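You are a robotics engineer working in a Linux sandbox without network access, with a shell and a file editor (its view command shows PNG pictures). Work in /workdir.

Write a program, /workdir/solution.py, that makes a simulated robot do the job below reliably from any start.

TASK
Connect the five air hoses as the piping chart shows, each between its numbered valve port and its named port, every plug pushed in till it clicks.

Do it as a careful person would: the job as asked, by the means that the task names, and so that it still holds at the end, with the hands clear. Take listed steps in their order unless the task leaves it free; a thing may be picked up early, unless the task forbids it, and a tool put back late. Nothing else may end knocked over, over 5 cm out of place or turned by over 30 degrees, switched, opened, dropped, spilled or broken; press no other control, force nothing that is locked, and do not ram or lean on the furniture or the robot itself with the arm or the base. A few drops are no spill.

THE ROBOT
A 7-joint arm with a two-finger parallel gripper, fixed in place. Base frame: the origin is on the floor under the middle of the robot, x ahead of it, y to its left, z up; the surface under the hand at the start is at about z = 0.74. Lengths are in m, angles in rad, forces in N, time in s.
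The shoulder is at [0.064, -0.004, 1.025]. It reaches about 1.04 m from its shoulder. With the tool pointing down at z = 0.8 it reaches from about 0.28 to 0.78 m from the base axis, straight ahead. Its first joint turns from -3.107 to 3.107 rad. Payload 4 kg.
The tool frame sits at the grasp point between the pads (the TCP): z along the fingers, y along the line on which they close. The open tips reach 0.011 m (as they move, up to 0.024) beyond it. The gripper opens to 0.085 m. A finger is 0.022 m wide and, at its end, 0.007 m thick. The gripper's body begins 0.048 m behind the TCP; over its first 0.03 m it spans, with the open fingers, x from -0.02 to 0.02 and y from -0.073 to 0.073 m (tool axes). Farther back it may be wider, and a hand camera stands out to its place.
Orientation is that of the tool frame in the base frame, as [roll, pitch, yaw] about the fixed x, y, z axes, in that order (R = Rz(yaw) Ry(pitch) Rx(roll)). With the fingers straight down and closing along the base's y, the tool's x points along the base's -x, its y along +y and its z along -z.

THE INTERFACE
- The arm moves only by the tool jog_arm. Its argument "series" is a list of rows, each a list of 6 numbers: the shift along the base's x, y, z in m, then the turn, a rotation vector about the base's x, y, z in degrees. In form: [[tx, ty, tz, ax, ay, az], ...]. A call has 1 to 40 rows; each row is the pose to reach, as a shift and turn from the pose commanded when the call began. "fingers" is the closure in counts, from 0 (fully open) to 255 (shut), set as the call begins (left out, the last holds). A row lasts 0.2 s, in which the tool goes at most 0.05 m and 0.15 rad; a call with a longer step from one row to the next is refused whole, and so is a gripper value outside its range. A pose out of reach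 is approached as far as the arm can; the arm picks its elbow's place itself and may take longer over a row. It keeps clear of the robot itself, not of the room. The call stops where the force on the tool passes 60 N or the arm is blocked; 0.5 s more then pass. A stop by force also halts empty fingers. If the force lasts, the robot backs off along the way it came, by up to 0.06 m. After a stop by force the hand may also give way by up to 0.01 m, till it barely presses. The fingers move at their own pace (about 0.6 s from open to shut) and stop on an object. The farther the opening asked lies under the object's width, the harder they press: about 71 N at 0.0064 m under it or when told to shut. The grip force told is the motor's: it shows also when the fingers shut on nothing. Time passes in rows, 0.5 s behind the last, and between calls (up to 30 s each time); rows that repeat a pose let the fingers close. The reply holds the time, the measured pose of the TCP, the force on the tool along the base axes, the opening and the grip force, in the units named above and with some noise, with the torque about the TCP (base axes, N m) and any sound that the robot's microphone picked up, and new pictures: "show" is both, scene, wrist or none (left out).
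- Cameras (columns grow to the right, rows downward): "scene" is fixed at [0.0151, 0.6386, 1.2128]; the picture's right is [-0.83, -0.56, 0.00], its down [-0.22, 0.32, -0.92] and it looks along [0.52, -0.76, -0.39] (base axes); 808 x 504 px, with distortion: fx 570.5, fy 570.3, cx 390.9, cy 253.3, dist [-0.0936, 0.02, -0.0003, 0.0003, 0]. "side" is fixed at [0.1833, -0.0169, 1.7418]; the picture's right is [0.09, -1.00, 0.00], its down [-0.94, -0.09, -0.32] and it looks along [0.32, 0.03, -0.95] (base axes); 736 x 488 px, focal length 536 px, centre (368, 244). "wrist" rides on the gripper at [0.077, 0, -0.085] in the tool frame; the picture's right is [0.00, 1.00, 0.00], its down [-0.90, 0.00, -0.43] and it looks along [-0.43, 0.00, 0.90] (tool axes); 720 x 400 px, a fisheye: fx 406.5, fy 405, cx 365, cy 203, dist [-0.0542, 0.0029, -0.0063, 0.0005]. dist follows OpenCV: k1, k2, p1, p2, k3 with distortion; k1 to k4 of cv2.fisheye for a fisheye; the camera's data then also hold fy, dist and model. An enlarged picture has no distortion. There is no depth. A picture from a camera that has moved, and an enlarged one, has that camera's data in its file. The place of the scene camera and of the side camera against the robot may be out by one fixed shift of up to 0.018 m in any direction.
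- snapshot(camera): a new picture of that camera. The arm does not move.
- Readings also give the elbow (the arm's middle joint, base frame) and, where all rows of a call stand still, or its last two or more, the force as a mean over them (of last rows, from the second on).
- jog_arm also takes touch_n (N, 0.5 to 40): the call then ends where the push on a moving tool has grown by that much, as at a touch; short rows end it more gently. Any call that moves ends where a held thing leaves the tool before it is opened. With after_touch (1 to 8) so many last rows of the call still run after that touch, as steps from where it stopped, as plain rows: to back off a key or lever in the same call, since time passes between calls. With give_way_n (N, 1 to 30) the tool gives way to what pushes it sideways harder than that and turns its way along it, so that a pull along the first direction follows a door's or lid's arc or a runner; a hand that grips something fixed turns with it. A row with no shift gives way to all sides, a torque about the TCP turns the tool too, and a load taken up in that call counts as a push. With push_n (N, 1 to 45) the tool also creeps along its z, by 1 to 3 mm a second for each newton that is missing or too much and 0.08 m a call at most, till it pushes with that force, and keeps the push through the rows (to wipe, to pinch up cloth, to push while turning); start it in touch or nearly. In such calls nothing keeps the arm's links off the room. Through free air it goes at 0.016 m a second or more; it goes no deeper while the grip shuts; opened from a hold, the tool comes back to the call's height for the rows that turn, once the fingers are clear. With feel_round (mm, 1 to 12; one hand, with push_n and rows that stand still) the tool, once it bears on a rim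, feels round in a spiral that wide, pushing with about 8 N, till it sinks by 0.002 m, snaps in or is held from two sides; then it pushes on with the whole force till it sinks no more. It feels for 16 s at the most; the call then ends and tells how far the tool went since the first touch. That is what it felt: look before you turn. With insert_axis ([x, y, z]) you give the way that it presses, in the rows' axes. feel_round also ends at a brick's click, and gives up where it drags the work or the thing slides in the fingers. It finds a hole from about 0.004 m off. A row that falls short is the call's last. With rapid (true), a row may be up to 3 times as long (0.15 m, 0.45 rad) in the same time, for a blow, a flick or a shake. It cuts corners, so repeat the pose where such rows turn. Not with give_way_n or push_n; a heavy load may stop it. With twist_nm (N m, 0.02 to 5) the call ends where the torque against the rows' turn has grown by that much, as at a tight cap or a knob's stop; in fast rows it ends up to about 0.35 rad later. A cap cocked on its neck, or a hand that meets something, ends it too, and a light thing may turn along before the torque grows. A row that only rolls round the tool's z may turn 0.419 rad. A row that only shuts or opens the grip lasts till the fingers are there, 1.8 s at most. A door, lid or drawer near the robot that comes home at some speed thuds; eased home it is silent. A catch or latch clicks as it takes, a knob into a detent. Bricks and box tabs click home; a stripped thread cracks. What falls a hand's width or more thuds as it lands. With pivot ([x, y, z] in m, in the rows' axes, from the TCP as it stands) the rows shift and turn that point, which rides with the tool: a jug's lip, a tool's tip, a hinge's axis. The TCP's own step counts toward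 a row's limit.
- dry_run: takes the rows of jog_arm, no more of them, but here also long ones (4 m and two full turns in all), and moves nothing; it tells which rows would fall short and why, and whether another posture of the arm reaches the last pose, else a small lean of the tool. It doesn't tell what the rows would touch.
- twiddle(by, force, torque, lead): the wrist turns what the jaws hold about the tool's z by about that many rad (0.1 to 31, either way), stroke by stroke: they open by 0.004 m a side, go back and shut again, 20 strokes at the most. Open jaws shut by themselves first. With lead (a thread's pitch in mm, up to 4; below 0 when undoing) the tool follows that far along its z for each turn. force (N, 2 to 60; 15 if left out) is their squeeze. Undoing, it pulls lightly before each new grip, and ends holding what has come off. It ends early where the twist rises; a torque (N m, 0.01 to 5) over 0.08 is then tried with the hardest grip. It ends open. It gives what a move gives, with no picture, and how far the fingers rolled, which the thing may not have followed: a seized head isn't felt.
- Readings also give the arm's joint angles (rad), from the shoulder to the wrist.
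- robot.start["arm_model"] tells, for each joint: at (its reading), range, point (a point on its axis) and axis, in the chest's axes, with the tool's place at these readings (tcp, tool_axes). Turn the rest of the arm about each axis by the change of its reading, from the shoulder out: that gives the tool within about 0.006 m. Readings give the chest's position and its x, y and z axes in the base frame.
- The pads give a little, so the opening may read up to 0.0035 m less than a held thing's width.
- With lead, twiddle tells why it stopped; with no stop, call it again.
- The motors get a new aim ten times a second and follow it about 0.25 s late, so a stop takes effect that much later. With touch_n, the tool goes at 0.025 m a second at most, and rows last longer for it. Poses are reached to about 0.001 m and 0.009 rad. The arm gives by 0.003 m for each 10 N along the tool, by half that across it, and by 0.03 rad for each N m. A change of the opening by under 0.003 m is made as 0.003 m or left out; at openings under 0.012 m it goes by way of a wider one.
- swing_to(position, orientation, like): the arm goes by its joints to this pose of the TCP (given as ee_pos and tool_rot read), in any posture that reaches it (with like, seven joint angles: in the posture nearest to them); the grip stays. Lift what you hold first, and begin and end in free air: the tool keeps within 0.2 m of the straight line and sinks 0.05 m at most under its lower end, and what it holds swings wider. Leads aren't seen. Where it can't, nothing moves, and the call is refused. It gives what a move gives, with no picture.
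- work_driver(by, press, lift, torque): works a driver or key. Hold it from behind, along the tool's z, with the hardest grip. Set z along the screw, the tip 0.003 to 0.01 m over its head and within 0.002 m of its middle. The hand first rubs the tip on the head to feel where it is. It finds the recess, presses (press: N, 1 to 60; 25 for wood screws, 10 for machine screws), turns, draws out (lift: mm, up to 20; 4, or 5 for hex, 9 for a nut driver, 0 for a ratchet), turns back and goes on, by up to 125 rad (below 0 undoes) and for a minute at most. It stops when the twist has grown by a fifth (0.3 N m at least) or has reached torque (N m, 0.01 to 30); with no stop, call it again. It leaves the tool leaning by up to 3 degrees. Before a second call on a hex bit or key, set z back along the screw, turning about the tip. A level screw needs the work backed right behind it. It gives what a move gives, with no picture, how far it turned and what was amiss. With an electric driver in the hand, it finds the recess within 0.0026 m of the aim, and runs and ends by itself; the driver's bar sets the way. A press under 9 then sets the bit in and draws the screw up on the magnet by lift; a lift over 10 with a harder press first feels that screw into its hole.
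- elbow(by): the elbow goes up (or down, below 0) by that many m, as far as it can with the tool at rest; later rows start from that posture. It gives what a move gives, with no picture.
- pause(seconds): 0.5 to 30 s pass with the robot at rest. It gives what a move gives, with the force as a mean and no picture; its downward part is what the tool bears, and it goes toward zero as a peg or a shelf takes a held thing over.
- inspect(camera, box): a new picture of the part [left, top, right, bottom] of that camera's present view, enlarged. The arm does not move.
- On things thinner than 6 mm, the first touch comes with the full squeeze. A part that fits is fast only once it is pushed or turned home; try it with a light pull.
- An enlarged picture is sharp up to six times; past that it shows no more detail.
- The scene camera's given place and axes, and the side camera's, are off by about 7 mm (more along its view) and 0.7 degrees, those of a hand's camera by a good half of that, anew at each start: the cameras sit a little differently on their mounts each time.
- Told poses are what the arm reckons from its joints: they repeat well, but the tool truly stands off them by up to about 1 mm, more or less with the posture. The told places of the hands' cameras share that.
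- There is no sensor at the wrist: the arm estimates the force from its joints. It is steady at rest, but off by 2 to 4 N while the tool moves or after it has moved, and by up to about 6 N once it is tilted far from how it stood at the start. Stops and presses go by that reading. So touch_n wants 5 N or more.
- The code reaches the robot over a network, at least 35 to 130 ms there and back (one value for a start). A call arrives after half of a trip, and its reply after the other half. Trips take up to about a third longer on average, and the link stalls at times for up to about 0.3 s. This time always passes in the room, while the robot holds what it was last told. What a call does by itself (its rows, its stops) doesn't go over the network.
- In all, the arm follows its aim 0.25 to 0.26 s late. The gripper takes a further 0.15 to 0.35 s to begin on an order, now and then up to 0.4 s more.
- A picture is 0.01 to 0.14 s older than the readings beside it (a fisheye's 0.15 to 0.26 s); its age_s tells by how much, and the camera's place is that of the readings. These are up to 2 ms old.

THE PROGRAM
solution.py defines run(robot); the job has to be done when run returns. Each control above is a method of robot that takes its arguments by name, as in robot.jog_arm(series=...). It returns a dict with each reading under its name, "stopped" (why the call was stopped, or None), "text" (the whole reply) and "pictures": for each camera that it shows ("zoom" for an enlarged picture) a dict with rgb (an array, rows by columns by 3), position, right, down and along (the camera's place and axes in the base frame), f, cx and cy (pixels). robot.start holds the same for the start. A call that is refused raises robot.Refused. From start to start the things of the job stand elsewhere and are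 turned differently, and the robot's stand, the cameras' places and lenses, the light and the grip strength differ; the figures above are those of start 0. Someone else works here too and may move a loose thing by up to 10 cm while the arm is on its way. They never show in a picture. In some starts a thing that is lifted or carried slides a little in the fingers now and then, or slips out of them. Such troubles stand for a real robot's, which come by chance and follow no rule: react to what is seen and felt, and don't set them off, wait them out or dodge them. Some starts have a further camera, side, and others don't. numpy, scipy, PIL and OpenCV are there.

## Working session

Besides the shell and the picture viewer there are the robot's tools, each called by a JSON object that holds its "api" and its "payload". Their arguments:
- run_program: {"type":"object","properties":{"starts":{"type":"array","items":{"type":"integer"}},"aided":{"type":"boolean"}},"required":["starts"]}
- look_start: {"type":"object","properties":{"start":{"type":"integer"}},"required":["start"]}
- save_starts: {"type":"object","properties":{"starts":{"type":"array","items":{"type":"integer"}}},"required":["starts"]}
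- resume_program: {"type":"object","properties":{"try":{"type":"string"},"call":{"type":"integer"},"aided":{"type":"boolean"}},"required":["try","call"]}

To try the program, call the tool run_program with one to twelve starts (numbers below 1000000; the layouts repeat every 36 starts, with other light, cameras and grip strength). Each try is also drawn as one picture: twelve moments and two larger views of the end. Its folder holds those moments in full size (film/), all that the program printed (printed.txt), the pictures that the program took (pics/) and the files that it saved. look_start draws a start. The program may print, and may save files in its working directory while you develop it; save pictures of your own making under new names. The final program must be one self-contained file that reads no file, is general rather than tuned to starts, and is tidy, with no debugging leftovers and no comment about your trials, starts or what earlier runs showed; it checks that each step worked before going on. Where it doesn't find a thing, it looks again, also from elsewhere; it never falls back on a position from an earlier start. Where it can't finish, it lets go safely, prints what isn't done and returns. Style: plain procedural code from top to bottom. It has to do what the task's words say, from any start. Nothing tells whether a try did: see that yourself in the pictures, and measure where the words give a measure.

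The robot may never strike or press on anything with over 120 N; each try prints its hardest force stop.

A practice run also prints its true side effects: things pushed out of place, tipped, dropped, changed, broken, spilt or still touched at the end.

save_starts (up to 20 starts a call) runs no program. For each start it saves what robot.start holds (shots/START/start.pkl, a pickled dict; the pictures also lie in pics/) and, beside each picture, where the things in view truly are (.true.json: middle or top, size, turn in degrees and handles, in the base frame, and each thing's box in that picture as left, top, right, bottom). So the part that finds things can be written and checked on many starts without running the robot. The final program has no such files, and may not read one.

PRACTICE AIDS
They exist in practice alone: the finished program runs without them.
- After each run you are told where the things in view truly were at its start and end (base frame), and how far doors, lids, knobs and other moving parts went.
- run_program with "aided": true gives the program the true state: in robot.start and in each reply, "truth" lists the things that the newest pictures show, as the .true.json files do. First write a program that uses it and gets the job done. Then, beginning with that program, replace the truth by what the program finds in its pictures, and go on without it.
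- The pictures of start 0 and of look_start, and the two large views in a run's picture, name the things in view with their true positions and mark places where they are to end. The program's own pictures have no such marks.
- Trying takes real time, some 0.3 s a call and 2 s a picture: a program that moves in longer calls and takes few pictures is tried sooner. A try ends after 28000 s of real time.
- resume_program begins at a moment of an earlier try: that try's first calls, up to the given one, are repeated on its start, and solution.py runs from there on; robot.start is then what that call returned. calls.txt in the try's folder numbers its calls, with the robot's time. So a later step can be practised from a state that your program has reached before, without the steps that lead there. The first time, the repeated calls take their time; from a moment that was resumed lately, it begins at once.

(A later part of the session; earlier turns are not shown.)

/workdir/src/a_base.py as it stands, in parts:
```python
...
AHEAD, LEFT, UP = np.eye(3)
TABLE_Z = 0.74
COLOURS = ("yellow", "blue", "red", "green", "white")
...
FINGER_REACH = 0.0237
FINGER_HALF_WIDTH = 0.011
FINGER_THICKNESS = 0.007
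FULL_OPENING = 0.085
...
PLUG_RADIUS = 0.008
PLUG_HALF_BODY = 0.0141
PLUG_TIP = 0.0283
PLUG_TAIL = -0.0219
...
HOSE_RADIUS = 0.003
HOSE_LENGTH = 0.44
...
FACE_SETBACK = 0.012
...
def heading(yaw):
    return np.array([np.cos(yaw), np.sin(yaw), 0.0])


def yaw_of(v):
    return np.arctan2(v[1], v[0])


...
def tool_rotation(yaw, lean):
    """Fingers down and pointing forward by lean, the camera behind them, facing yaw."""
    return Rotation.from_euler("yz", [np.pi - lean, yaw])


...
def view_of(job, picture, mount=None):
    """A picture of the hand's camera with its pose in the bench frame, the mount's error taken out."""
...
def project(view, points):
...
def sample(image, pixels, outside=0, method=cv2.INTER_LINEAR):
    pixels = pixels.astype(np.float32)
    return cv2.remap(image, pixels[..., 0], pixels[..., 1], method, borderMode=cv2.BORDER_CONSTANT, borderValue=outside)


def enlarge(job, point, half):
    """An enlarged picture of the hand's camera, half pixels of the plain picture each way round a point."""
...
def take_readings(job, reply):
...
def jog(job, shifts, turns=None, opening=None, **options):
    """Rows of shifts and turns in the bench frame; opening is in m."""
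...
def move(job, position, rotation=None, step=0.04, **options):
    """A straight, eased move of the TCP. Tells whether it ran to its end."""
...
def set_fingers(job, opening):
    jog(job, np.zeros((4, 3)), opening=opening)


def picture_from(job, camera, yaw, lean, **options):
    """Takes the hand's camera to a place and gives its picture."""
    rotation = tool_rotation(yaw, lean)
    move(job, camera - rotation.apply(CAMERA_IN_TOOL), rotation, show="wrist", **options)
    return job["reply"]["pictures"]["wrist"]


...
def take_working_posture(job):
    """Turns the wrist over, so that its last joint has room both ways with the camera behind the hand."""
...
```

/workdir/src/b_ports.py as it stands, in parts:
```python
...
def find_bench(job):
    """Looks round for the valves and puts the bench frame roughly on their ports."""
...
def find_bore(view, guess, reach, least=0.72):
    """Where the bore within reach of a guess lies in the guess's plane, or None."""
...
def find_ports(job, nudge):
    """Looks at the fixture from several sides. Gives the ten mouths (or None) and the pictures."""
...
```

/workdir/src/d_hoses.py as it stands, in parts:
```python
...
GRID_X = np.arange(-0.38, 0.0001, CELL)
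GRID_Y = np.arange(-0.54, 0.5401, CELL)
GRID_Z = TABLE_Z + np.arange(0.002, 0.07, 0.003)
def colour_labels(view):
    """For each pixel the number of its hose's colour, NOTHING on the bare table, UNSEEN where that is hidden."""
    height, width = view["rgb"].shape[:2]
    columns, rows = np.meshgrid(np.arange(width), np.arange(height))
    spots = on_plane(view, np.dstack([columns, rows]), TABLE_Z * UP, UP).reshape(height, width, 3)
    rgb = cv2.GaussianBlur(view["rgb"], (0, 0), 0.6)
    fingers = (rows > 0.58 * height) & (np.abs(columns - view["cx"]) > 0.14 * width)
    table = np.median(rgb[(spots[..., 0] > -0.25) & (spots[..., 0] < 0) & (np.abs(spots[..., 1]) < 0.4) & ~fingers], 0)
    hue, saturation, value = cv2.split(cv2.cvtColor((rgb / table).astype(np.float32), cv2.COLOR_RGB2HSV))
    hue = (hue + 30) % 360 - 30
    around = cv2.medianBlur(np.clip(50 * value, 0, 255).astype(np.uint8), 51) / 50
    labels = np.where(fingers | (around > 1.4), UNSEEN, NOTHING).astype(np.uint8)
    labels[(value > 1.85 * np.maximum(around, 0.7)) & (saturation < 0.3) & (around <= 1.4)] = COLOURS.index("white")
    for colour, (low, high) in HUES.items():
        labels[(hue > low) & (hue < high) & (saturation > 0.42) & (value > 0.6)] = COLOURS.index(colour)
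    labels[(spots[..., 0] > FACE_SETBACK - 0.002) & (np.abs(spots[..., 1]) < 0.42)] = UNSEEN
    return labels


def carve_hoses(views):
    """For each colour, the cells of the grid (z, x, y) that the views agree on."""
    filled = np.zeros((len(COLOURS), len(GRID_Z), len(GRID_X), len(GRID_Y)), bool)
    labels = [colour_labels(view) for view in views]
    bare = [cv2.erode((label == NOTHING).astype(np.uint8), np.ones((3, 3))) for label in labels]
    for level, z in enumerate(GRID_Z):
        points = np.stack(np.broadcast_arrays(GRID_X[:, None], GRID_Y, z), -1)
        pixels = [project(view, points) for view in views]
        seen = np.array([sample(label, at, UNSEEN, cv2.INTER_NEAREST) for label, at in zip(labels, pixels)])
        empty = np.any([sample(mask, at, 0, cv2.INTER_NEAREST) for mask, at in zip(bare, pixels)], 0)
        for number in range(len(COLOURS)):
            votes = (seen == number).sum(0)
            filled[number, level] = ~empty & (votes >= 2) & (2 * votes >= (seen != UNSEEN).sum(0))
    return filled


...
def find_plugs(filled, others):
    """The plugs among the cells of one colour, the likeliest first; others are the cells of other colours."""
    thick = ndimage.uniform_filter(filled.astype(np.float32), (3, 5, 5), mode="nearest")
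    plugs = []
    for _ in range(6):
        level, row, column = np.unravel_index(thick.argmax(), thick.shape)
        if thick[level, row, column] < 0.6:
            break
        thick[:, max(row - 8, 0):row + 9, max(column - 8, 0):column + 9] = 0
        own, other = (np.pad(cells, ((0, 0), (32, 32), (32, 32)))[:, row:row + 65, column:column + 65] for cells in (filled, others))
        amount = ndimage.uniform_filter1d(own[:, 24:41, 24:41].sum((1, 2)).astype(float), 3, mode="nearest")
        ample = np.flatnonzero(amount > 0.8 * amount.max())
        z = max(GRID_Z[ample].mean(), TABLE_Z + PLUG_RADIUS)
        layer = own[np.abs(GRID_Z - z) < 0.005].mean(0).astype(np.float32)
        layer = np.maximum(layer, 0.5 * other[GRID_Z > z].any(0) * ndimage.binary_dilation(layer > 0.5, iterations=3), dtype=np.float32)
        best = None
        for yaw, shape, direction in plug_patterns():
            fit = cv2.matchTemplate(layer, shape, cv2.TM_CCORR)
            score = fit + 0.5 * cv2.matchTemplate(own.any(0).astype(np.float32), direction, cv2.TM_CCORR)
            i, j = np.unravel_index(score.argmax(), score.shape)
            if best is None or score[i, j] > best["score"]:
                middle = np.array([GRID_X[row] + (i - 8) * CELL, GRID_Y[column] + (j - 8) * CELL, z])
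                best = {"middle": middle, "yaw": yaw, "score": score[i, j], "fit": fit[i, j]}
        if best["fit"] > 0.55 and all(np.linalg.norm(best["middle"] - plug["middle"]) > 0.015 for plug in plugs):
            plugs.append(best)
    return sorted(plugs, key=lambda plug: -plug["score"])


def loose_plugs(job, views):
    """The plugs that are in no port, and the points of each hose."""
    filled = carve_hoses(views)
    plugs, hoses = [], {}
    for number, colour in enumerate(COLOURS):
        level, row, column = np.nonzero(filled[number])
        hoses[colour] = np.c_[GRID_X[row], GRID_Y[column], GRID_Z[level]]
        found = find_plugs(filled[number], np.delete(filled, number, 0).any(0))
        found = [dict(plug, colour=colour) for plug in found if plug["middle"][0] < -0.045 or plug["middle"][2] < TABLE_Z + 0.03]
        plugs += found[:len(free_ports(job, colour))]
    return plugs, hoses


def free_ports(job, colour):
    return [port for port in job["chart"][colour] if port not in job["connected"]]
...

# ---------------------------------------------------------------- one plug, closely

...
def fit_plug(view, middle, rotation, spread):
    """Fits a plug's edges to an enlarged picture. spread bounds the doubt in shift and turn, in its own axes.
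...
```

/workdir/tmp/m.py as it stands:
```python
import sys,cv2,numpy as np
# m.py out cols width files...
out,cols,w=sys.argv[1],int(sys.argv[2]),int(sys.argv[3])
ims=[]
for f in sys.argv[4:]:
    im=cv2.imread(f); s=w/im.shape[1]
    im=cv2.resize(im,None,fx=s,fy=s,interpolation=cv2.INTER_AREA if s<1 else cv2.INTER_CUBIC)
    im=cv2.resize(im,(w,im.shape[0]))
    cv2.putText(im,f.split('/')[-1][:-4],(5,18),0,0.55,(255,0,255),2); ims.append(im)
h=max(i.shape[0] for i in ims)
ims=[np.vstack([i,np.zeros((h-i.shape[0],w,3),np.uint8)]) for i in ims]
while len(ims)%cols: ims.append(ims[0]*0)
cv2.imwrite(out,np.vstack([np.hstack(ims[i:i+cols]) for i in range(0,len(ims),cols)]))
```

View /workdir/tmp/a.png

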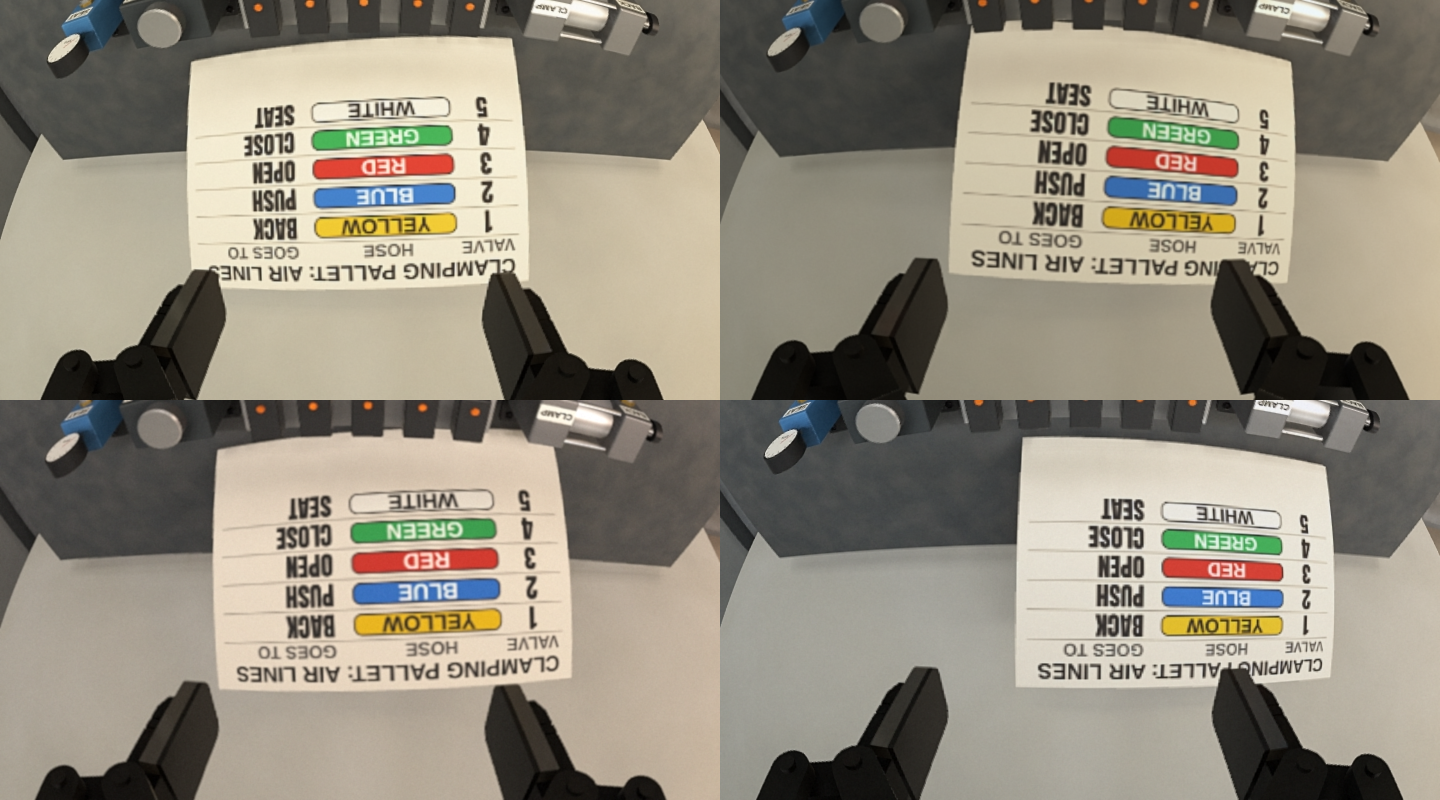

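View /workdir/start0/pics/000_side.png

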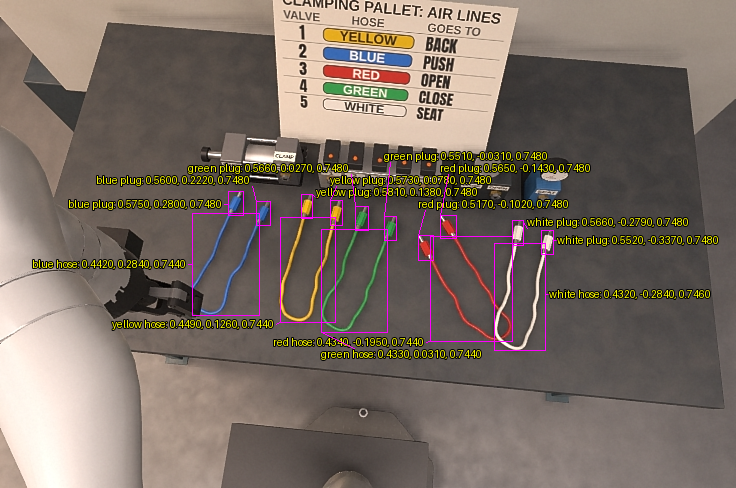

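```bash
cd /workdir && tail -42 runs/005_start0/printed.txt | cut -c1-220; python tmp/m.py tmp/a.png 3 420 runs/005_start0/pics/025_zoom.png runs/005_start0/pics/030_zoom.png runs/005_start0/pics/056_zoom.png; ls runs/005_start0/pics | head -50
```

```text
grasp_force: 70.9
joint angles: [-0.148, 0.946, -0.764, 1.705, -2.077, -0.792, -1.293]
elbow: [0.394, -0.057, 1.274]
joints allow a turn about the tool's z of: [2.443, -4.538]
chest position: [0.0002, -0.0, 1.025]
chest axes: [[1.0, 0.0, 0.0], [0.0, 1.0, 0.0], [0.0, 0.0, 1.0]]
[{'name': 'yellow plug', 'centre': [0.577, 0.282, 0.792], 'size': [0.016, 0.016, 0.051], 'yaw': -90.0, 'tilt': 90, 'foot_top_z': [0.784, 0.8]}, {'name': 'yellow plug', 'centre': [0.572, 0.079, 0.748], 'size': [0.016, 0.0
0 [ 1.3498 -0.1403  0.4988] [1.66, 2.78, 1.85] [-0.49, 0.22, 0.25] None []
1 [3.7498 0.0597 0.1988] [1.6, 0.74, 1.07] [-0.16, 0.16, 0.33] None []
2 [ 5.5498 -0.2403  0.4988] [2.47, 0.14, 0.59] [-0.04, 0.29, 0.37] None []
3 [ 7.7498 -0.1403  0.6988] [1.64, 0.25, 0.62] [-0.02, 0.2, 0.33] None []
4 [ 9.6498 -0.2403  0.3988] [2.28, 0.53, -0.37] [0.17, 0.33, 0.31] None []
5 [11.2498 -0.6403  0.2988] [2.79, -0.11, 0.6] [0.1, 0.34, 0.32] None []
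6 [13.2498 -0.5403  0.3988] [2.43, -0.61, -0.01] [0.06, 0.35, 0.28] None []
7 [13.6498 -0.8403  0.5988] [-1.81, -2.73, 2.11] [0.15, 0.37, 0.25] None []
8 [14.3498 -1.0403  0.7988] [-3.77, -3.1, 2.5] [0.12, 0.46, 0.23] None []
9 [16.4498 -1.0403  0.5988] [-4.43, -3.11, 2.62] [-0.03, 0.2, 0.19] None []
10 [17.7498 -1.1403  0.6988] [-6.87, -3.47, 2.5] [-0.12, 0.2, 0.12] None []
11 [20.4498 -1.1403  0.7988] [-5.99, -1.05, 1.81] [-0.35, -0.16, 0.17] None []
12 [21.0498 -1.0403  0.9988] [-9.16, -1.3, 2.76] [-0.38, -0.07, 0.12] None []
13 [21.4498 -1.0403  0.9988] [-12.51, -1.85, 3.9] [-0.37, -0.1, 0.15] None []
14 [21.6498 -1.0403  0.8988] [-14.68, -2.55, 5.12] [-0.42, -0.13, 0.14] None []
15 [22.6498 -1.2403  1.1988] [-18.53, -2.4, 7.07] [-0.54, -0.1, 0.05] None []
16 [23.1498 -1.1403  1.1988] [-21.02, -3.56, 8.45] [-0.6, -0.11, -0.02] None []
17 [23.4498 -0.9403  1.1988] [-23.51, -4.88, 9.48] [-0.5, 0.0, -0.01] None []
18 [27.5498 -1.2403  0.9988] [-18.92, -5.94, 7.35] [-0.23, 0.08, 0.09] None ['heard: snap']
19 [27.6498 -1.2403  1.0988] [-23.03, -7.44, 7.32] [-0.22, 0.05, 0.1] None []
dict_keys(['stopped', 'text', 'time_s', 'ee_pos', 'tool_rot', 'wrist_force', 'mean force', 'ft_torque', 'width', 'grasp_force', 'joint angles', 'elbow', "joints allow a turn about the tool's z of", 'chest position', 'che
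time_s: 90.7
ee_pos: [0.5963, 0.2814, 0.8105]
tool_rot: [-3.136, 0.161, -3.14]
wrist_force: [-11.6, -3.8, 4.2]
mean force: [-11.63, -3.77, 4.1]
ft_torque: [-0.18, 0.12, 0.15]
width: 0.016
grasp_force: 70.4
joint angles: [0.113, 1.016, -0.843, 1.361, -2.19, -1.045, -1.143]
elbow: [0.4141, 0.0331, 1.251]
joints allow a turn about the tool's z of: [2.443, -4.363]
chest position: [-0.0002, -0.0, 1.0247]
chest axes: [[1.0, 0.0, 0.0004], [0.0, 1.0, 0.0001], [-0.0004, -0.0001, 1.0]]
[{'name': 'yellow hose', 'centre': [0.471, 0.206, 0.755], 'corners': [[0.392, 0.189, 0.743], [0.552, 0.091, 0.748], [0.581, 0.28, 0.792], [0.398, 0.236, 0.745]], 'top_z': 0.793}, {'name': 'yellow plug', 'centre': [0.604,
000_scene.json
000_scene.png
000_side.json
000_side.png
000_wrist.json
000_wrist.png
003_wrist.json
003_wrist.png
004_wrist.json
004_wrist.png
005_wrist.json
005_wrist.png
007_wrist.json
007_wrist.png
008_wrist.json
008_wrist.png
010_wrist.json
010_wrist.png
011_wrist.json
011_wrist.png
013_wrist.json
013_wrist.png
014_wrist.json
014_wrist.png
016_wrist.json
016_wrist.png
017_wrist.json
017_wrist.png
018_wrist.json
018_wrist.png
020_wrist.json
020_wrist.png
022_wrist.json
022_wrist.png
025_zoom.json
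025_zoom.png
026_scene.json
026_scene.png
026_wrist.json
026_wrist.png
027_scene.json
027_scene.png
027_wrist.json
027_wrist.png
028_scene.json
028_scene.png
028_wrist.json
028_wrist.png
030_zoom.json
030_zoom.png
```

View /workdir/tmp/a.png

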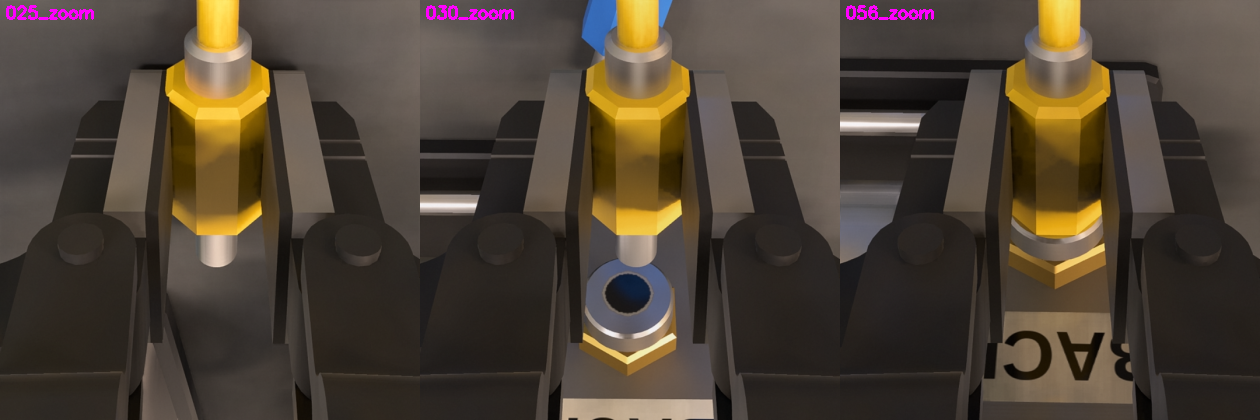

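```bash
cd /workdir && python - <<'E'
import re
s=open('src/d_hoses.py').read()
s=s.replace('''    fingers = (rows > 0.58 * height) & (np.abs(columns - view["cx"]) > 0.14 * width)
''','''    aside = np.abs(columns - view["cx"]) / width
    fingers = (rows > 0.6 * height) & (aside > 0.14) & ((aside < 0.34) | (rows > 0.78 * height))
''')
s=s.replace('''def carve_hoses(views):''','''def carve_hoses(views, labels):''').replace('''    labels = [colour_labels(view) for view in views]
    bare =''','''    bare =''')
s=s.replace('''score = fit + 0.5 * cv2''','''score = fit + 0.3 * cv2''')
a=s.index('def loose_plugs'); b=s.index('# ---------------------------------------------------------------- one plug')
s=s[:a]+'''def apparent_radius(views, depths, middle):
    """Half the width of the patch of colour round a point, in m, as most of the views show it."""
    radii = [sample(depth, project(view, middle[None, None]))[0, 0] * np.linalg.norm(middle - view["origin"]) / view["f"]
             for view, depth in zip(views, depths)]
    return np.median([radius for radius in radii if radius > 0] or [0])


def loose_plugs(job, views):
    """The plugs that are in no port, and the points of each hose."""
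    labels = [colour_labels(view) for view in views]
    filled = carve_hoses(views, labels)
    plugs, hoses = [], {}
    for number, colour in enumerate(COLOURS):
        level, row, column = np.nonzero(filled[number])
        hoses[colour] = np.c_[GRID_X[row], GRID_Y[column], GRID_Z[level]]
        for port in job["connected"]:
            filled[number][np.ix_(GRID_Z > TABLE_Z + 0.03, GRID_X > -0.045, np.abs(GRID_Y - job["ports"][port][1]) < 0.016)] = False
        depths = [cv2.distanceTransform((label == number).astype(np.uint8), cv2.DIST_L2, 5) for label in labels]
        found = find_plugs(filled[number], np.delete(filled, number, 0).any(0))
        for plug in found:
            plug["colour"] = colour
            plug["score"] += 100 * min(apparent_radius(views, depths, plug["middle"]), 0.007)
        plugs += sorted(found, key=lambda plug: -plug["score"])[:len(free_ports(job, colour))]
    return plugs, hoses


def free_ports(job, colour):
    return [port for port in job["chart"][colour] if port not in job["connected"]]


def look_over(job, nudge):
    """Pictures from above the hoses; nudge shifts the places from which they are taken."""
    places = [(-0.3, 0.32, 0.1), (-0.17, 0.16, -0.2), (-0.3, 0, 0.1), (-0.17, -0.16, -0.2), (-0.3, -0.32, 0.1)]
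    if job["position"][1] < 0:
        places.reverse()
    return [view_of(job, picture_from(job, np.array([x + nudge[0], y + nudge[1], TABLE_Z + 0.43]), 0, lean, opening=FULL_OPENING))
            for x, y, lean in places]


'''+s[b:]
s=s.replace('''    return sorted(plugs, key=lambda plug: -plug["score"])


def apparent''','''    return plugs


def apparent''')
s=s.replace('"""The plugs among the cells of one colour, the likeliest first; others','"""What looks like a plug among the cells of one colour; others')
open('src/d_hoses.py','w').write(s)
E
cat > src/e_plan.py <<'E'


# ---------------------------------------------------------------- room for the hand

def hand_clearance(points, position, rotation, opening):
    """How far each point lies outside the hand, the space between its fingers included."""
    x, y, z = rotation.inv().apply(points - position).T
    y = np.abs(y)
    outer = opening / 2 + np.interp(z, [-0.09, -0.025, -0.005, 0.005], [0.05, 0.033, 0.013, FINGER_THICKNESS])
    half_width = np.interp(z, [-0.025, -0.005], [0.02, FINGER_HALF_WIDTH])
    parts = [np.max([np.abs(x) - half_width, y - outer, z - FINGER_REACH], 0),
             np.max([-0.06 - x, x, y - 0.018, z + 0.08], 0),
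             np.max([-x, x - 0.097, y - 0.02, z + 0.085], 0),
             np.maximum(np.hypot(x, y) - 0.038, z + 0.1)]
    return np.min(parts, 0)


def rigid_points(job, ports):
    """Points on the fixture's front and collars, and on plugs in these ports."""
    across = np.arange(-0.4, 0.4, 0.004)
    wall = [(FACE_SETBACK - 0.003, y, z) for y in across for z in np.arange(TABLE_Z, TABLE_Z + 0.116, 0.005)]
    wall += [(0.026, y, z) for y in across for z in np.arange(TABLE_Z + 0.116, TABLE_Z + 0.152, 0.005)]
    ring = 0.0095 * np.array([[0, np.cos(a), np.sin(a)] for a in np.arange(12) * np.pi / 6])
    tubes = [mouth + x * AHEAD + ring for port, mouth in job["ports"].items() for x in np.arange(0, -0.04 if port in ports else -0.001, -0.006)]
    return np.vstack([wall] + tubes)


def grip_pose(plug, grip):
    """The pose of the tool that takes a lying plug with a grip (lean, twist, setback, opening)."""
    lean, twist, setback, _ = grip
    rotation = tool_rotation(plug["yaw"] + twist, lean)
    floor = max(plug["middle"][2] - PLUG_RADIUS - 0.002, TABLE_Z)
    height = floor + 0.0007 + FINGER_REACH * np.cos(lean) + FINGER_HALF_WIDTH * np.sin(abs(lean))
    depth = (height - plug["middle"][2]) / np.cos(lean)
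    return plug["middle"] - setback * heading(plug["yaw"]) - depth * rotation.apply(UP), rotation


def without_plug(points, plug):
    """The points of a hose that aren't this plug or the stretch just behind it."""
    along, across, _ = Rotation.from_euler("z", -plug["yaw"]).apply(points - plug["middle"]).T
    return points[(np.abs(across) > 0.014) | (along > 0.035) | (along < -0.05) | (points[:, 2] > plug["middle"][2] + 0.02)]


def hose_points(hoses, plug):
    """All that lies round a plug, but for the plug itself."""
    points = np.vstack([without_plug(points, plug) if colour == plug["colour"] else points for colour, points in hoses.items()])
    return points[np.linalg.norm(points - plug["middle"], axis=1) < 0.15]


def best_grip(plug, rigid, soft):
    """The grip that leaves the most room, and its cost: about 0 with room to spare, over 1 if something is in the way."""
    rigid = rigid[np.linalg.norm((rigid - plug["middle"])[:, :2], axis=1) < 0.1]
    options = []
    for grip in itertools.product((0.3, 0.45), (0, -0.2, 0.2), (0.003, 0.007, 0.011), (0.024, 0.021)):
        lean, twist, setback, opening = grip
        grip = lean, twist, setback, opening + 0.022 * abs(twist)
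        pose = grip_pose(plug, grip)
        hard = hand_clearance(rigid, *pose, grip[3]).min(initial=1)
        room = np.sort(np.r_[hand_clearance(soft, *pose, grip[3]), 1, 1, 1])[2]
        cost = 0.5 * abs(lean - 0.3) + 1.5 * abs(twist) + 20 * (setback - 0.003) + 30 * (0.024 - opening)
        cost += np.interp(hard, [-0.02, 0.001, 0.002, 0.006], [30, 10, 0.5, 0]) + np.interp(room, [-0.008, -0.001, 0.001, 0.005], [4, 1.2, 0.3, 0])
        options.append((cost, grip))
    return min(options)


# ---------------------------------------------------------------- the order of the work

def hose_course(start, start_yaw, end, end_yaw):
    """Points along the course that a hose is likely to take between the middles of its two plugs."""
    part = np.linspace(0, 1, 120)[:, None]
    start, end = start + PLUG_TAIL * heading(start_yaw), end + PLUG_TAIL * heading(end_yaw)
    for reach in np.arange(0.02, 0.4, 0.01):
        points = ((1 - part)**3 * start + 3 * part * (1 - part)**2 * (start - reach * heading(start_yaw))
                  + 3 * part**2 * (1 - part) * (end - reach * heading(end_yaw)) + part**3 * end)
        run = np.r_[0, np.linalg.norm(np.diff(points, axis=0), axis=1).cumsum()]
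        if run[-1] > HOSE_LENGTH - 0.04:
            break
    floor = TABLE_Z + HOSE_RADIUS
    points[:, 2] = floor + (start[2] - floor) * np.interp(run, [0, 0.16], [1, 0]) + (end[2] - floor) * np.interp(run[-1] - run, [0, 0.16], [1, 0])
    return points


def hindrance(plug, course):
    """How much a hose on this course is likely to hinder the grip on a plug."""
    gap = np.linalg.norm((course - plug["middle"])[:, :2], axis=1).min()
    return np.interp(gap, [0.015, 0.03, 0.05], [3, 1.2, 0])


def next_step(job, plugs, hoses):
    """The plug and port to begin with, so that the hoses lie as little as can be in the way of later grips."""
    def end_of(index, port):
        return (plugs[index]["middle"], plugs[index]["yaw"]) if port is None else (job["ports"][port] - PLUG_HALF_BODY * AHEAD, 0)

    @functools.cache
    def hinders(index, colour, places):
        plug = plugs[index]
        if not any(port for _, port in places):
            return best_grip(plug, fixture, hose_points({colour: hoses[colour]}, plug))[0] - alone[index]
        ends = [end_of(*place) for place in places] + [end_of(None, port) for port in job["chart"][colour] if port in job["connected"]]
        course = hose_course(*ends[0], *ends[-1])
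        return hindrance(plug, course[:60] if colour == plug["colour"] and places[0][1] else course[60:] if colour == plug["colour"] else course)

    @functools.cache
    def cheapest(ports):
        options = []
        for index, plug in enumerate(plugs):
            if ports[index] is None:
                cost = sum(hinders(index, colour, tuple((i, ports[i]) for i in members[colour])) for colour in COLOURS)
                for port in set(free_ports(job, plug["colour"])) - set(ports):
                    way = abs(job["ports"][port][1] - plug["middle"][1])
                    options.append((cost + 4 * way**2 + cheapest(ports[:index] + (port,) + ports[index + 1:])[0], index, port))
        return min(options, default=(0, None, None))

    fixture = rigid_points(job, job["connected"])
    alone = [best_grip(plug, fixture, np.zeros((0, 3)))[0] for plug in plugs]
    members = {colour: [i for i, plug in enumerate(plugs) if plug["colour"] == colour] for colour in COLOURS}
    cost, index, port = cheapest((None,) * len(plugs))
    return plugs[index], port, cost
E
cat > src/f_work.py <<'E'


# ---------------------------------------------------------------- handling a plug

CARRY_HEIGHT = TABLE_Z + 0.095
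STANDOFF = 0.018


def holds_plug(job):
    return abs(job["width"] - 2 * PLUG_RADIUS) < 0.003


def look_closely(job, plug):
    """Hovers over a plug and measures it anew. Gives None if it isn't there."""
    middle, yaw = plug["middle"], plug["yaw"]
    hover = np.array([min(middle[0], -0.06), middle[1], TABLE_Z + 0.115])
    move(job, hover + 0.04 * UP, tool_rotation(np.clip(yaw, -1.9, 1.9), 0.2), opening=0.045)
    move(job, hover)
    view = enlarge(job, middle, 70)
    spread = np.array([0.003, 0.003, 0.002, 0.15, 0.07, 0.08])
    fits = [fit_plug(view, middle, Rotation.from_euler("z", yaw), spread)]
    if fits[0][2] < 0.45:
        fits += [fit_plug(view, middle, Rotation.from_euler("z", yaw + turn), 2 * spread) for turn in (0, np.pi)]
    middle, rotation, score = max(fits, key=lambda fit: fit[2])
    if score < 0.33:
        return None
    rise = max(middle[2] - 0.0015, TABLE_Z + PLUG_RADIUS) - middle[2]
    way = middle - view["origin"]
    return dict(plug, middle=middle + way * rise / way[2], yaw=yaw_of(rotation.apply(AHEAD)), pitch=np.arcsin(rotation.apply(AHEAD)[2]))


def take_plug(job, plug, grip):
    """Grips a lying plug. Gives its middle and rotation in the tool's frame, or None."""
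    position, rotation = grip_pose(plug, grip)
    fingers = rotation.apply(UP)
    move(job, position - 0.075 * fingers, rotation, opening=grip[3])
    move(job, position - 0.025 * fingers, rotation, step=0.015)
    move(job, position - 0.02 * fingers, rotation)
    if not move(job, position, rotation, step=0.005, touch_n=8):
        move(job, job["position"] + 0.001 * UP)
    set_fingers(job, 0)
    if not holds_plug(job):
        return None
    offset = job["rotation"].inv().apply(plug["middle"] - job["position"]) * [1, 0, 1]
    return offset, tool_rotation(0, grip[0] - plug["pitch"]).inv()


def place_held(job, held, middle, yaw, **options):
    """Moves the held plug, level, to this place."""
    rotation = Rotation.from_euler("z", yaw) * held[1].inv()
    return move(job, middle - rotation.apply(held[0]), rotation, **options)


def held_middle(job, held):
    return job["position"] + job["rotation"].apply(held[0])


def lift(job, held):
    """Draws the held plug out from under the collars and lifts it over all hoses."""
    middle = held_middle(job, held)
    back = min(-0.012 - PLUG_TIP - middle[0], 0) * AHEAD
    move(job, job["position"] + back + 0.006 * UP, step=0.01)
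    move(job, job["position"] + (CARRY_HEIGHT - middle[2]) * UP, step=0.02)


def measure_held(job, held, view):
    """The held plug's pose in the tool's frame as the picture shows it, or None."""
    for spread in ([0.003, 0.001, 0.002, 0.03, 0.08, 0.02], [0.007, 0.001, 0.004, 0.1, 0.25, 0.04]):
        middle, rotation, score = fit_plug(view, held_middle(job, held), job["rotation"] * held[1], np.array(spread))
        if score > 0.42:
            axis = (job["rotation"].inv() * rotation).apply(AHEAD)
            return job["rotation"].inv().apply(middle - job["position"]), tool_rotation(0, np.arctan2(axis[2], -axis[0])).inv()
    return None


def line_up(job, held, port):
    """Brings the plug before its port and measures both. Gives the plug's pose in the hand and the mouth, or None."""
    mouth = job["ports"][port]
    back = (PLUG_TIP + STANDOFF) * AHEAD
    place_held(job, held, np.r_[(mouth - back)[:2], CARRY_HEIGHT] - 0.01 * AHEAD, 0, step=0.025)
    for _ in range(4):
        place_held(job, held, mouth - back, 0, step=0.015)
        view = enlarge(job, held_middle(job, held) + 0.015 * AHEAD, 80)
        before, held = held, measure_held(job, held, view) if holds_plug(job) else None
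        if held is None:
            return None
        bore = find_bore(view, job["ports"][port], 0.005, least=0.6)
        mouth = mouth if bore is None else bore
        if bore is not None and (held[1] * before[1].inv()).magnitude() < 0.05 and np.linalg.norm(held[0] - before[0]) < 0.004:
            break
    return held, mouth


def push_home(job, held, mouth):
    """Pushes the lined-up plug in till it clicks, and takes the load off. Tells whether it clicked."""
    for gap in (0.007, 0.003):
        place_held(job, held, mouth - (PLUG_TIP + gap) * AHEAD, 0, step=0.004)
    start, rest = job["position"], job["force"]
    sent, step, clicked = np.zeros(3), 0.002 * AHEAD, False
    for _ in range(30):
        reply = jog(job, np.array([[0.5], [1], [1], [1]]) * step)
        sent += step
        load = job["force"] - rest
        depth = held_middle(job, held)[0] + PLUG_TIP
        clicked = "snap" in reply["text"] or "click" in reply["text"]
        if clicked or reply["stopped"] or np.linalg.norm(job["force"]) > 54 or (depth < 0.003 and load[0] < -18):
            break
        aside = np.clip(0.00015 * (load - np.clip(load, -3, 3)), -0.0008, 0.0008) * [0, 1, 1]
        step = aside + (0.002 if depth < 0.006 or load[0] < -40 else 0.003) * AHEAD
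    if not reply["stopped"]:
        jog(job, np.array([[0.3], [0.6], [0.9], [1], [1]]) * (job["position"] - start - sent + 0.0005 * AHEAD))
    return clicked


def let_go(job, opening=0.028):
    set_fingers(job, opening)
    move(job, job["position"] - 0.05 * job["rotation"].apply(UP), step=0.015)
    move(job, job["position"] + 0.05 * UP)


def connect(job, plug, hoses, port):
    """Takes a plug to its port. Tells whether it is in."""
    plug = look_closely(job, plug)
    if plug is None:
        return False
    cost, grip = best_grip(plug, rigid_points(job, job["connected"]), hose_points(hoses, plug))
    if cost > 9:
        return False
    held = take_plug(job, plug, grip)
    if held is None:
        let_go(job, grip[3])
        return False
    lift(job, held)
    for _ in range(3):
        lined_up = line_up(job, held, port) if holds_plug(job) else None
        if lined_up is None:
            break
        held, mouth = lined_up
        if push_home(job, held, mouth):
            let_go(job)
            return True
        move(job, job["position"] - 0.03 * AHEAD, step=0.005)
    if holds_plug(job):
        place_held(job, held, np.array([-0.09, job["ports"][port][1], TABLE_Z + 0.012]), 0, step=0.01, touch_n=8)
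    let_go(job)
    return False


def run(robot):
    job = {"robot": robot, "origin": np.zeros(3), "turn": Rotation.identity(), "mount": np.zeros(6), "connected": []}
    take_readings(job, robot.start)
    take_working_posture(job)
    find_bench(job)
    mouths, pictures = find_ports(job, 0)
    job["ports"] = dict(zip("BACK PUSH 1 2 3 4 5 CLOSE OPEN SEAT".split(), mouths))
    job["chart"] = {"yellow": ("1", "BACK"), "blue": ("2", "PUSH"), "red": ("3", "OPEN"), "green": ("4", "CLOSE"), "white": ("5", "SEAT")}
    for _ in range(15):
        plugs, hoses = loose_plugs(job, look_over(job, (0, 0)))
        if not plugs:
            break
        plug, port, cost = next_step(job, plugs, hoses)
        if connect(job, plug, hoses, port):
            job["connected"].append(port)
    print("connected:", job["connected"])
E
cat > src/z_debug.py <<'E'


# ======== DEBUG
import pickle as _pk, time as _tm
np.set_printoptions(precision=1, suppress=True, linewidth=220)
_LOG = open("log.txt", "w")
_D = {"steps": [], "fits": []}
_J = {}
def _p(*a):
    print(*a, file=_LOG, flush=True)
def _mm(v):
    return np.round(np.asarray(v) * 1000, 1)
def _hook(name, after):
    f = globals()[name]
    def g(*a, **k):
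        r = f(*a, **k)
        after(r, *a, **k)
        return r
    globals()[name] = g
def _jpg(v):
    return dict(v, rgb=cv2.imencode(".png", v["rgb"])[1])
def _plain(job):
    return {k: (list(v) if k == "connected" else v) for k, v in job.items() if k not in ("robot", "reply")}
def _a(r, job, views):
    _J["job"] = job
    _D["steps"].append(dict(job=_plain(job), views=[_jpg(v) for v in views], plugs=r[0], hoses={c: p.astype(np.float32) for c, p in r[1].items()}, truth=job["reply"].get("truth")))
    _p("\n== step", len(_D["steps"]) - 1, "t", job["reply"]["time_s"], "calls", _J.get("n"), " ".join("%s(%d,%d,%d %d° %.1f)" % (p["colour"][0], *(p["middle"] * 1000 - [0, 0, 740]), np.degrees(p["yaw"]), p["score"]) for p in r[0]))
_hook("loose_plugs", _a)
def _a(r, job, *a, **k):
    _D["steps"][-1]["choice"] = r
    _p("choice", r[0]["colour"], _mm(r[0]["middle"]), r[1:])
_hook("next_step", _a)
_hook("look_closely", lambda r, job, plug: _p("close", None if r is None else (_mm(r["middle"] - plug["middle"]), np.degrees([r["yaw"] - plug["yaw"], r["pitch"]]))))
def _a(r, view, middle, rotation, spread):
    _D["fits"].append((len(_D["steps"]) - 1, _jpg(view), middle, rotation, r))
    _p("  fit %.2f" % r[2], _mm(rotation.inv().apply(r[0] - middle)), np.degrees((rotation.inv() * r[1]).as_rotvec()))
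_hook("fit_plug", _a)
_hook("take_plug", lambda r, job, plug, grip: _p("take", np.round(grip, 3).tolist(), "w", job["width"], "dz", _mm(job["position"] - grip_pose(plug, grip)[0]), None if r is None else _mm(r[0])))
_hook("line_up", lambda r, job, held, port: _p("lined", "w", job["width"], None if r is None else (_mm(r[0][0]), np.round(np.degrees(np.pi - r[0][1].magnitude()), 1), "bore", _mm(r[1] - job["ports"][port]))))
def _a(r, view, guess, reach, least=0.72):
    if least < 0.7:
        _p("  bore", None if r is None else _mm(r - guess))
_hook("find_bore", _a)
_push = push_home
def push_home(job, held, mouth):
    _J["trace"] = []
    r = _push(job, held, mouth)
    tr = _J.pop("trace")
    f0 = tr[1][1]
    _p("push", r, " ".join("%.1f:%d,%d,%d" % ((p + R.apply(held[0]))[0] * 1000 + PLUG_TIP * 1000, *(f - f0)) for p, f, R in tr[1:]), "lat", _mm(held_middle(job, held) - mouth)[1:])
    return r
def _a(r, job, *a, **k):
    _J["n"] = _J.get("n", 0) + 1
    if "trace" in _J:
        _J["trace"].append((job["position"], job["force"], job["rotation"]))
    if r["stopped"] or r.get("heard"):
        _p("  !", r["stopped"], r.get("heard"), _mm(job["position"]), job["force"])
_hook("jog", _a)
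_run = run
def run(robot):
    t = _tm.process_time()
    try:
        _run(robot)
    finally:
        _p("cpu", _tm.process_time() - t)
        _pk.dump(_D, open("dump.pkl", "wb"))
E
cat > build.sh <<'E'
#!/bin/sh
cd /workdir; cat src/[a-h]_*.py > solution.py
[ "$1" = final ] || cat src/z_debug.py >> solution.py
python -m py_compile solution.py
E
chmod +x build.sh; ./build.sh; python - <<'E'
import pickle,time
exec(''.join(open('src/'+f).read() for f in ('a_base.py','b_ports.py','d_hoses.py','e_plan.py')))
for s in (1,7,26,30):
    D=pickle.load(open(f'runs/006_start{s}/dump.pkl','rb'));job=D['job']
    t=time.time();plugs,hoses=loose_plugs(job,D['views']);t1=time.time()
    r=next_step(job,plugs,hoses);print(t1-t,time.time()-t1,r,[round(p['score'],2) for p in plugs])
E
```

```text
4.3443827629089355 1.7257015705108643 ({'middle': array([-0.046, -0.322,  0.748]), 'yaw': np.float64(-0.3490658503988659), 'score': np.float64(1.6569865601934677), 'fit': np.float32(0.83797795), 'colour': 'white'}, 'SEAT', np.float64(3.2134135664760235)) [np.float32(1.57), np.float32(1.53), np.float32(1.73), np.float32(1.68), np.float32(1.6), np.float32(1.58), np.float32(1.64), np.float32(1.63), np.float64(1.66), np.float64(1.59)]
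3.5722837448120117 2.4416399002075195 ({'middle': array([-0.08 , -0.004,  0.748]), 'yaw': np.float64(-0.08726646259971647), 'score': np.float32(1.6376606), 'fit': np.float32(0.8349209), 'colour': 'green'}, '4', np.float64(7.713124361665627)) [np.float32(1.59), np.float32(1.57), np.float32(1.67), np.float32(1.62), np.float32(1.58), np.float32(1.52), np.float32(1.64), np.float32(1.63), np.float64(1.57), np.float32(1.54)]
4.6025824546813965 1.7268333435058594 ({'middle': array([-0.082, -0.322,  0.754]), 'yaw': np.float64(-0.08726646259971647), 'score': np.float64(1.6551487984246875), 'fit': np.float32(0.82694787), 'colour': 'white'}, 'SEAT', np.float64(5.785346343493009)) [np.float32(1.58), np.float32(1.57), np.float32(1.65), np.float32(1.65), np.float32(1.6), np.float32(1.56), np.float32(1.65), np.float32(1.65), np.float64(1.66), np.float32(1.64)]
4.101730585098267 1.8411297798156738 ({'middle': array([-0.098 , -0.026 ,  0.7495]), 'yaw': np.float64(0.17453292519943295), 'score': np.float32(1.6442237), 'fit': np.float32(0.841484), 'colour': 'green'}, 'CLOSE', np.float64(3.0677623358933803)) [np.float32(1.58), np.float32(1.58), np.float32(1.64), np.float32(1.64), np.float32(1.64), np.float32(1.62), np.float32(1.64), np.float32(1.62), np.float32(1.65), np.float64(1.62)]
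```

{"api": "run_program", "payload": {"starts": [0,1], "aided": true}}

```text
start 0: the program ran to its end; ended at 859 s after 415 calls; force stops 0; side effects: none; picture: runs/007_start0/film.png
truly, at the start (base frame, m): yellow hose middle [0.449, 0.126, 0.744]; yellow plug middle [0.581, 0.138, 0.748], turned -98.0 degrees; yellow plug middle [0.573, 0.078, 0.748], turned -98.0 degrees; blue hose middle [0.442, 0.284, 0.744]; blue plug middle [0.575, 0.28, 0.748], turned -105.0 degrees; blue plug middle [0.56, 0.222, 0.748], turned -105.0 degrees; red hose middle [0.434, -0.195, 0.744]; red plug middle [0.517, -0.102, 0.748], turned -60.0 degrees; red plug middle [0.565, -0.143, 0.748], turned -57.0 degrees; green hose middle [0.433, 0.031, 0.744]; green plug middle [0.566, 0.027, 0.748], turned -105.0 degrees; green plug middle [0.551, -0.031, 0.748], turned -105.0 degrees; white hose middle [0.432, -0.284, 0.746]; white plug middle [0.566, -0.279, 0.748], turned -100.0 degrees; white plug middle [0.552, -0.337, 0.748], turned -105.0 degrees
truly, at the end (base frame, m): yellow hose middle [0.485, 0.186, 0.766]; yellow plug middle [0.604, 0.28, 0.792], turned -90.0 degrees; yellow plug middle [0.604, 0.09, 0.792], turned -90.0 degrees; blue hose middle [0.487, 0.114, 0.777]; blue plug middle [0.604, 0.045, 0.792], turned -90.0 degrees; blue plug middle [0.604, 0.18, 0.792], turned -90.0 degrees; red hose middle [0.489, -0.113, 0.769]; red plug middle [0.604, 0.0, 0.792], turned -90.0 degrees; red plug middle [0.604, -0.225, 0.792], turned -90.0 degrees; green hose middle [0.481, -0.108, 0.766]; green plug middle [0.604, -0.045, 0.792], turned -90.0 degrees; green plug middle [0.604, -0.175, 0.792], turned -90.0 degrees; white hose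 middle [0.489, -0.202, 0.769]; white plug middle [0.604, -0.09, 0.792], turned -90.0 degrees; white plug middle [0.604, -0.315, 0.792], turned -90.0 degrees
connected: ['SEAT', 'OPEN', 'CLOSE', '1', '4', '2', 'BACK', '3', '5', 'PUSH']

start 1: the program ran to its end; ended at 812 s after 367 calls; force stops 0; side effects: none; picture: runs/007_start1/film.png
truly, at the start (base frame, m): yellow hose middle [0.467, 0.266, 0.744]; yellow plug middle [0.595, 0.228, 0.748], turned -121.0 degrees; yellow plug middle [0.565, 0.176, 0.748], turned -121.0 degrees; blue hose middle [0.324, 0.328, 0.745]; blue plug middle [0.459, 0.349, 0.748], turned -96.0 degrees; blue plug middle [0.448, 0.287, 0.748], turned -89.0 degrees; red hose middle [0.416, 0.004, 0.747]; red plug middle [0.545, -0.033, 0.748], turned -120.0 degrees; red plug middle [0.514, -0.085, 0.748], turned -120.0 degrees; green hose middle [0.381, 0.026, 0.746]; green plug middle [0.484, 0.104, 0.748], turned -71.0 degrees; green plug middle [0.517, 0.048, 0.749], turned -67.0 degrees; white hose middle [0.456, -0.21, 0.744]; white plug middle [0.588, -0.217, 0.748], turned -106.0 degrees; white plug middle [0.571, -0.275, 0.748], turned -106.0 degrees
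truly, at the end (base frame, m): yellow hose middle [0.479, 0.159, 0.754]; yellow plug middle [0.604, 0.141, 0.792], turned -92.0 degrees; yellow plug middle [0.594, 0.154, 0.748], turned -72.0 degrees; blue hose middle [0.493, 0.161, 0.766]; blue plug middle [0.603, 0.095, 0.792], turned -90.0 degrees; blue plug middle [0.604, 0.23, 0.792], turned -90.0 degrees; red hose middle [0.489, -0.066, 0.768]; red plug middle [0.604, 0.05, 0.792], turned -90.0 degrees; red plug middle [0.604, -0.175, 0.792], turned -90.0 degrees; green hose middle [0.447, -0.119, 0.755]; green plug middle [0.444, 0.041, 0.748], turned -9.0 degrees; green plug middle [0.604, -0.125, 0.792], turned -90.0 degrees; white hose middle [0.488, -0.153, 0.769]; white plug middle [0.604, -0.04, 0.791], turned -90.0 degrees; white plug middle [0.603, -0.265, 0.792], turned -90.0 degrees; piping chart middle [0.861, 0.033, 0.873], turned -85.0 degrees
connected: ['OPEN', '1', 'SEAT', 'CLOSE', '3', '2', '5', 'PUSH']
```

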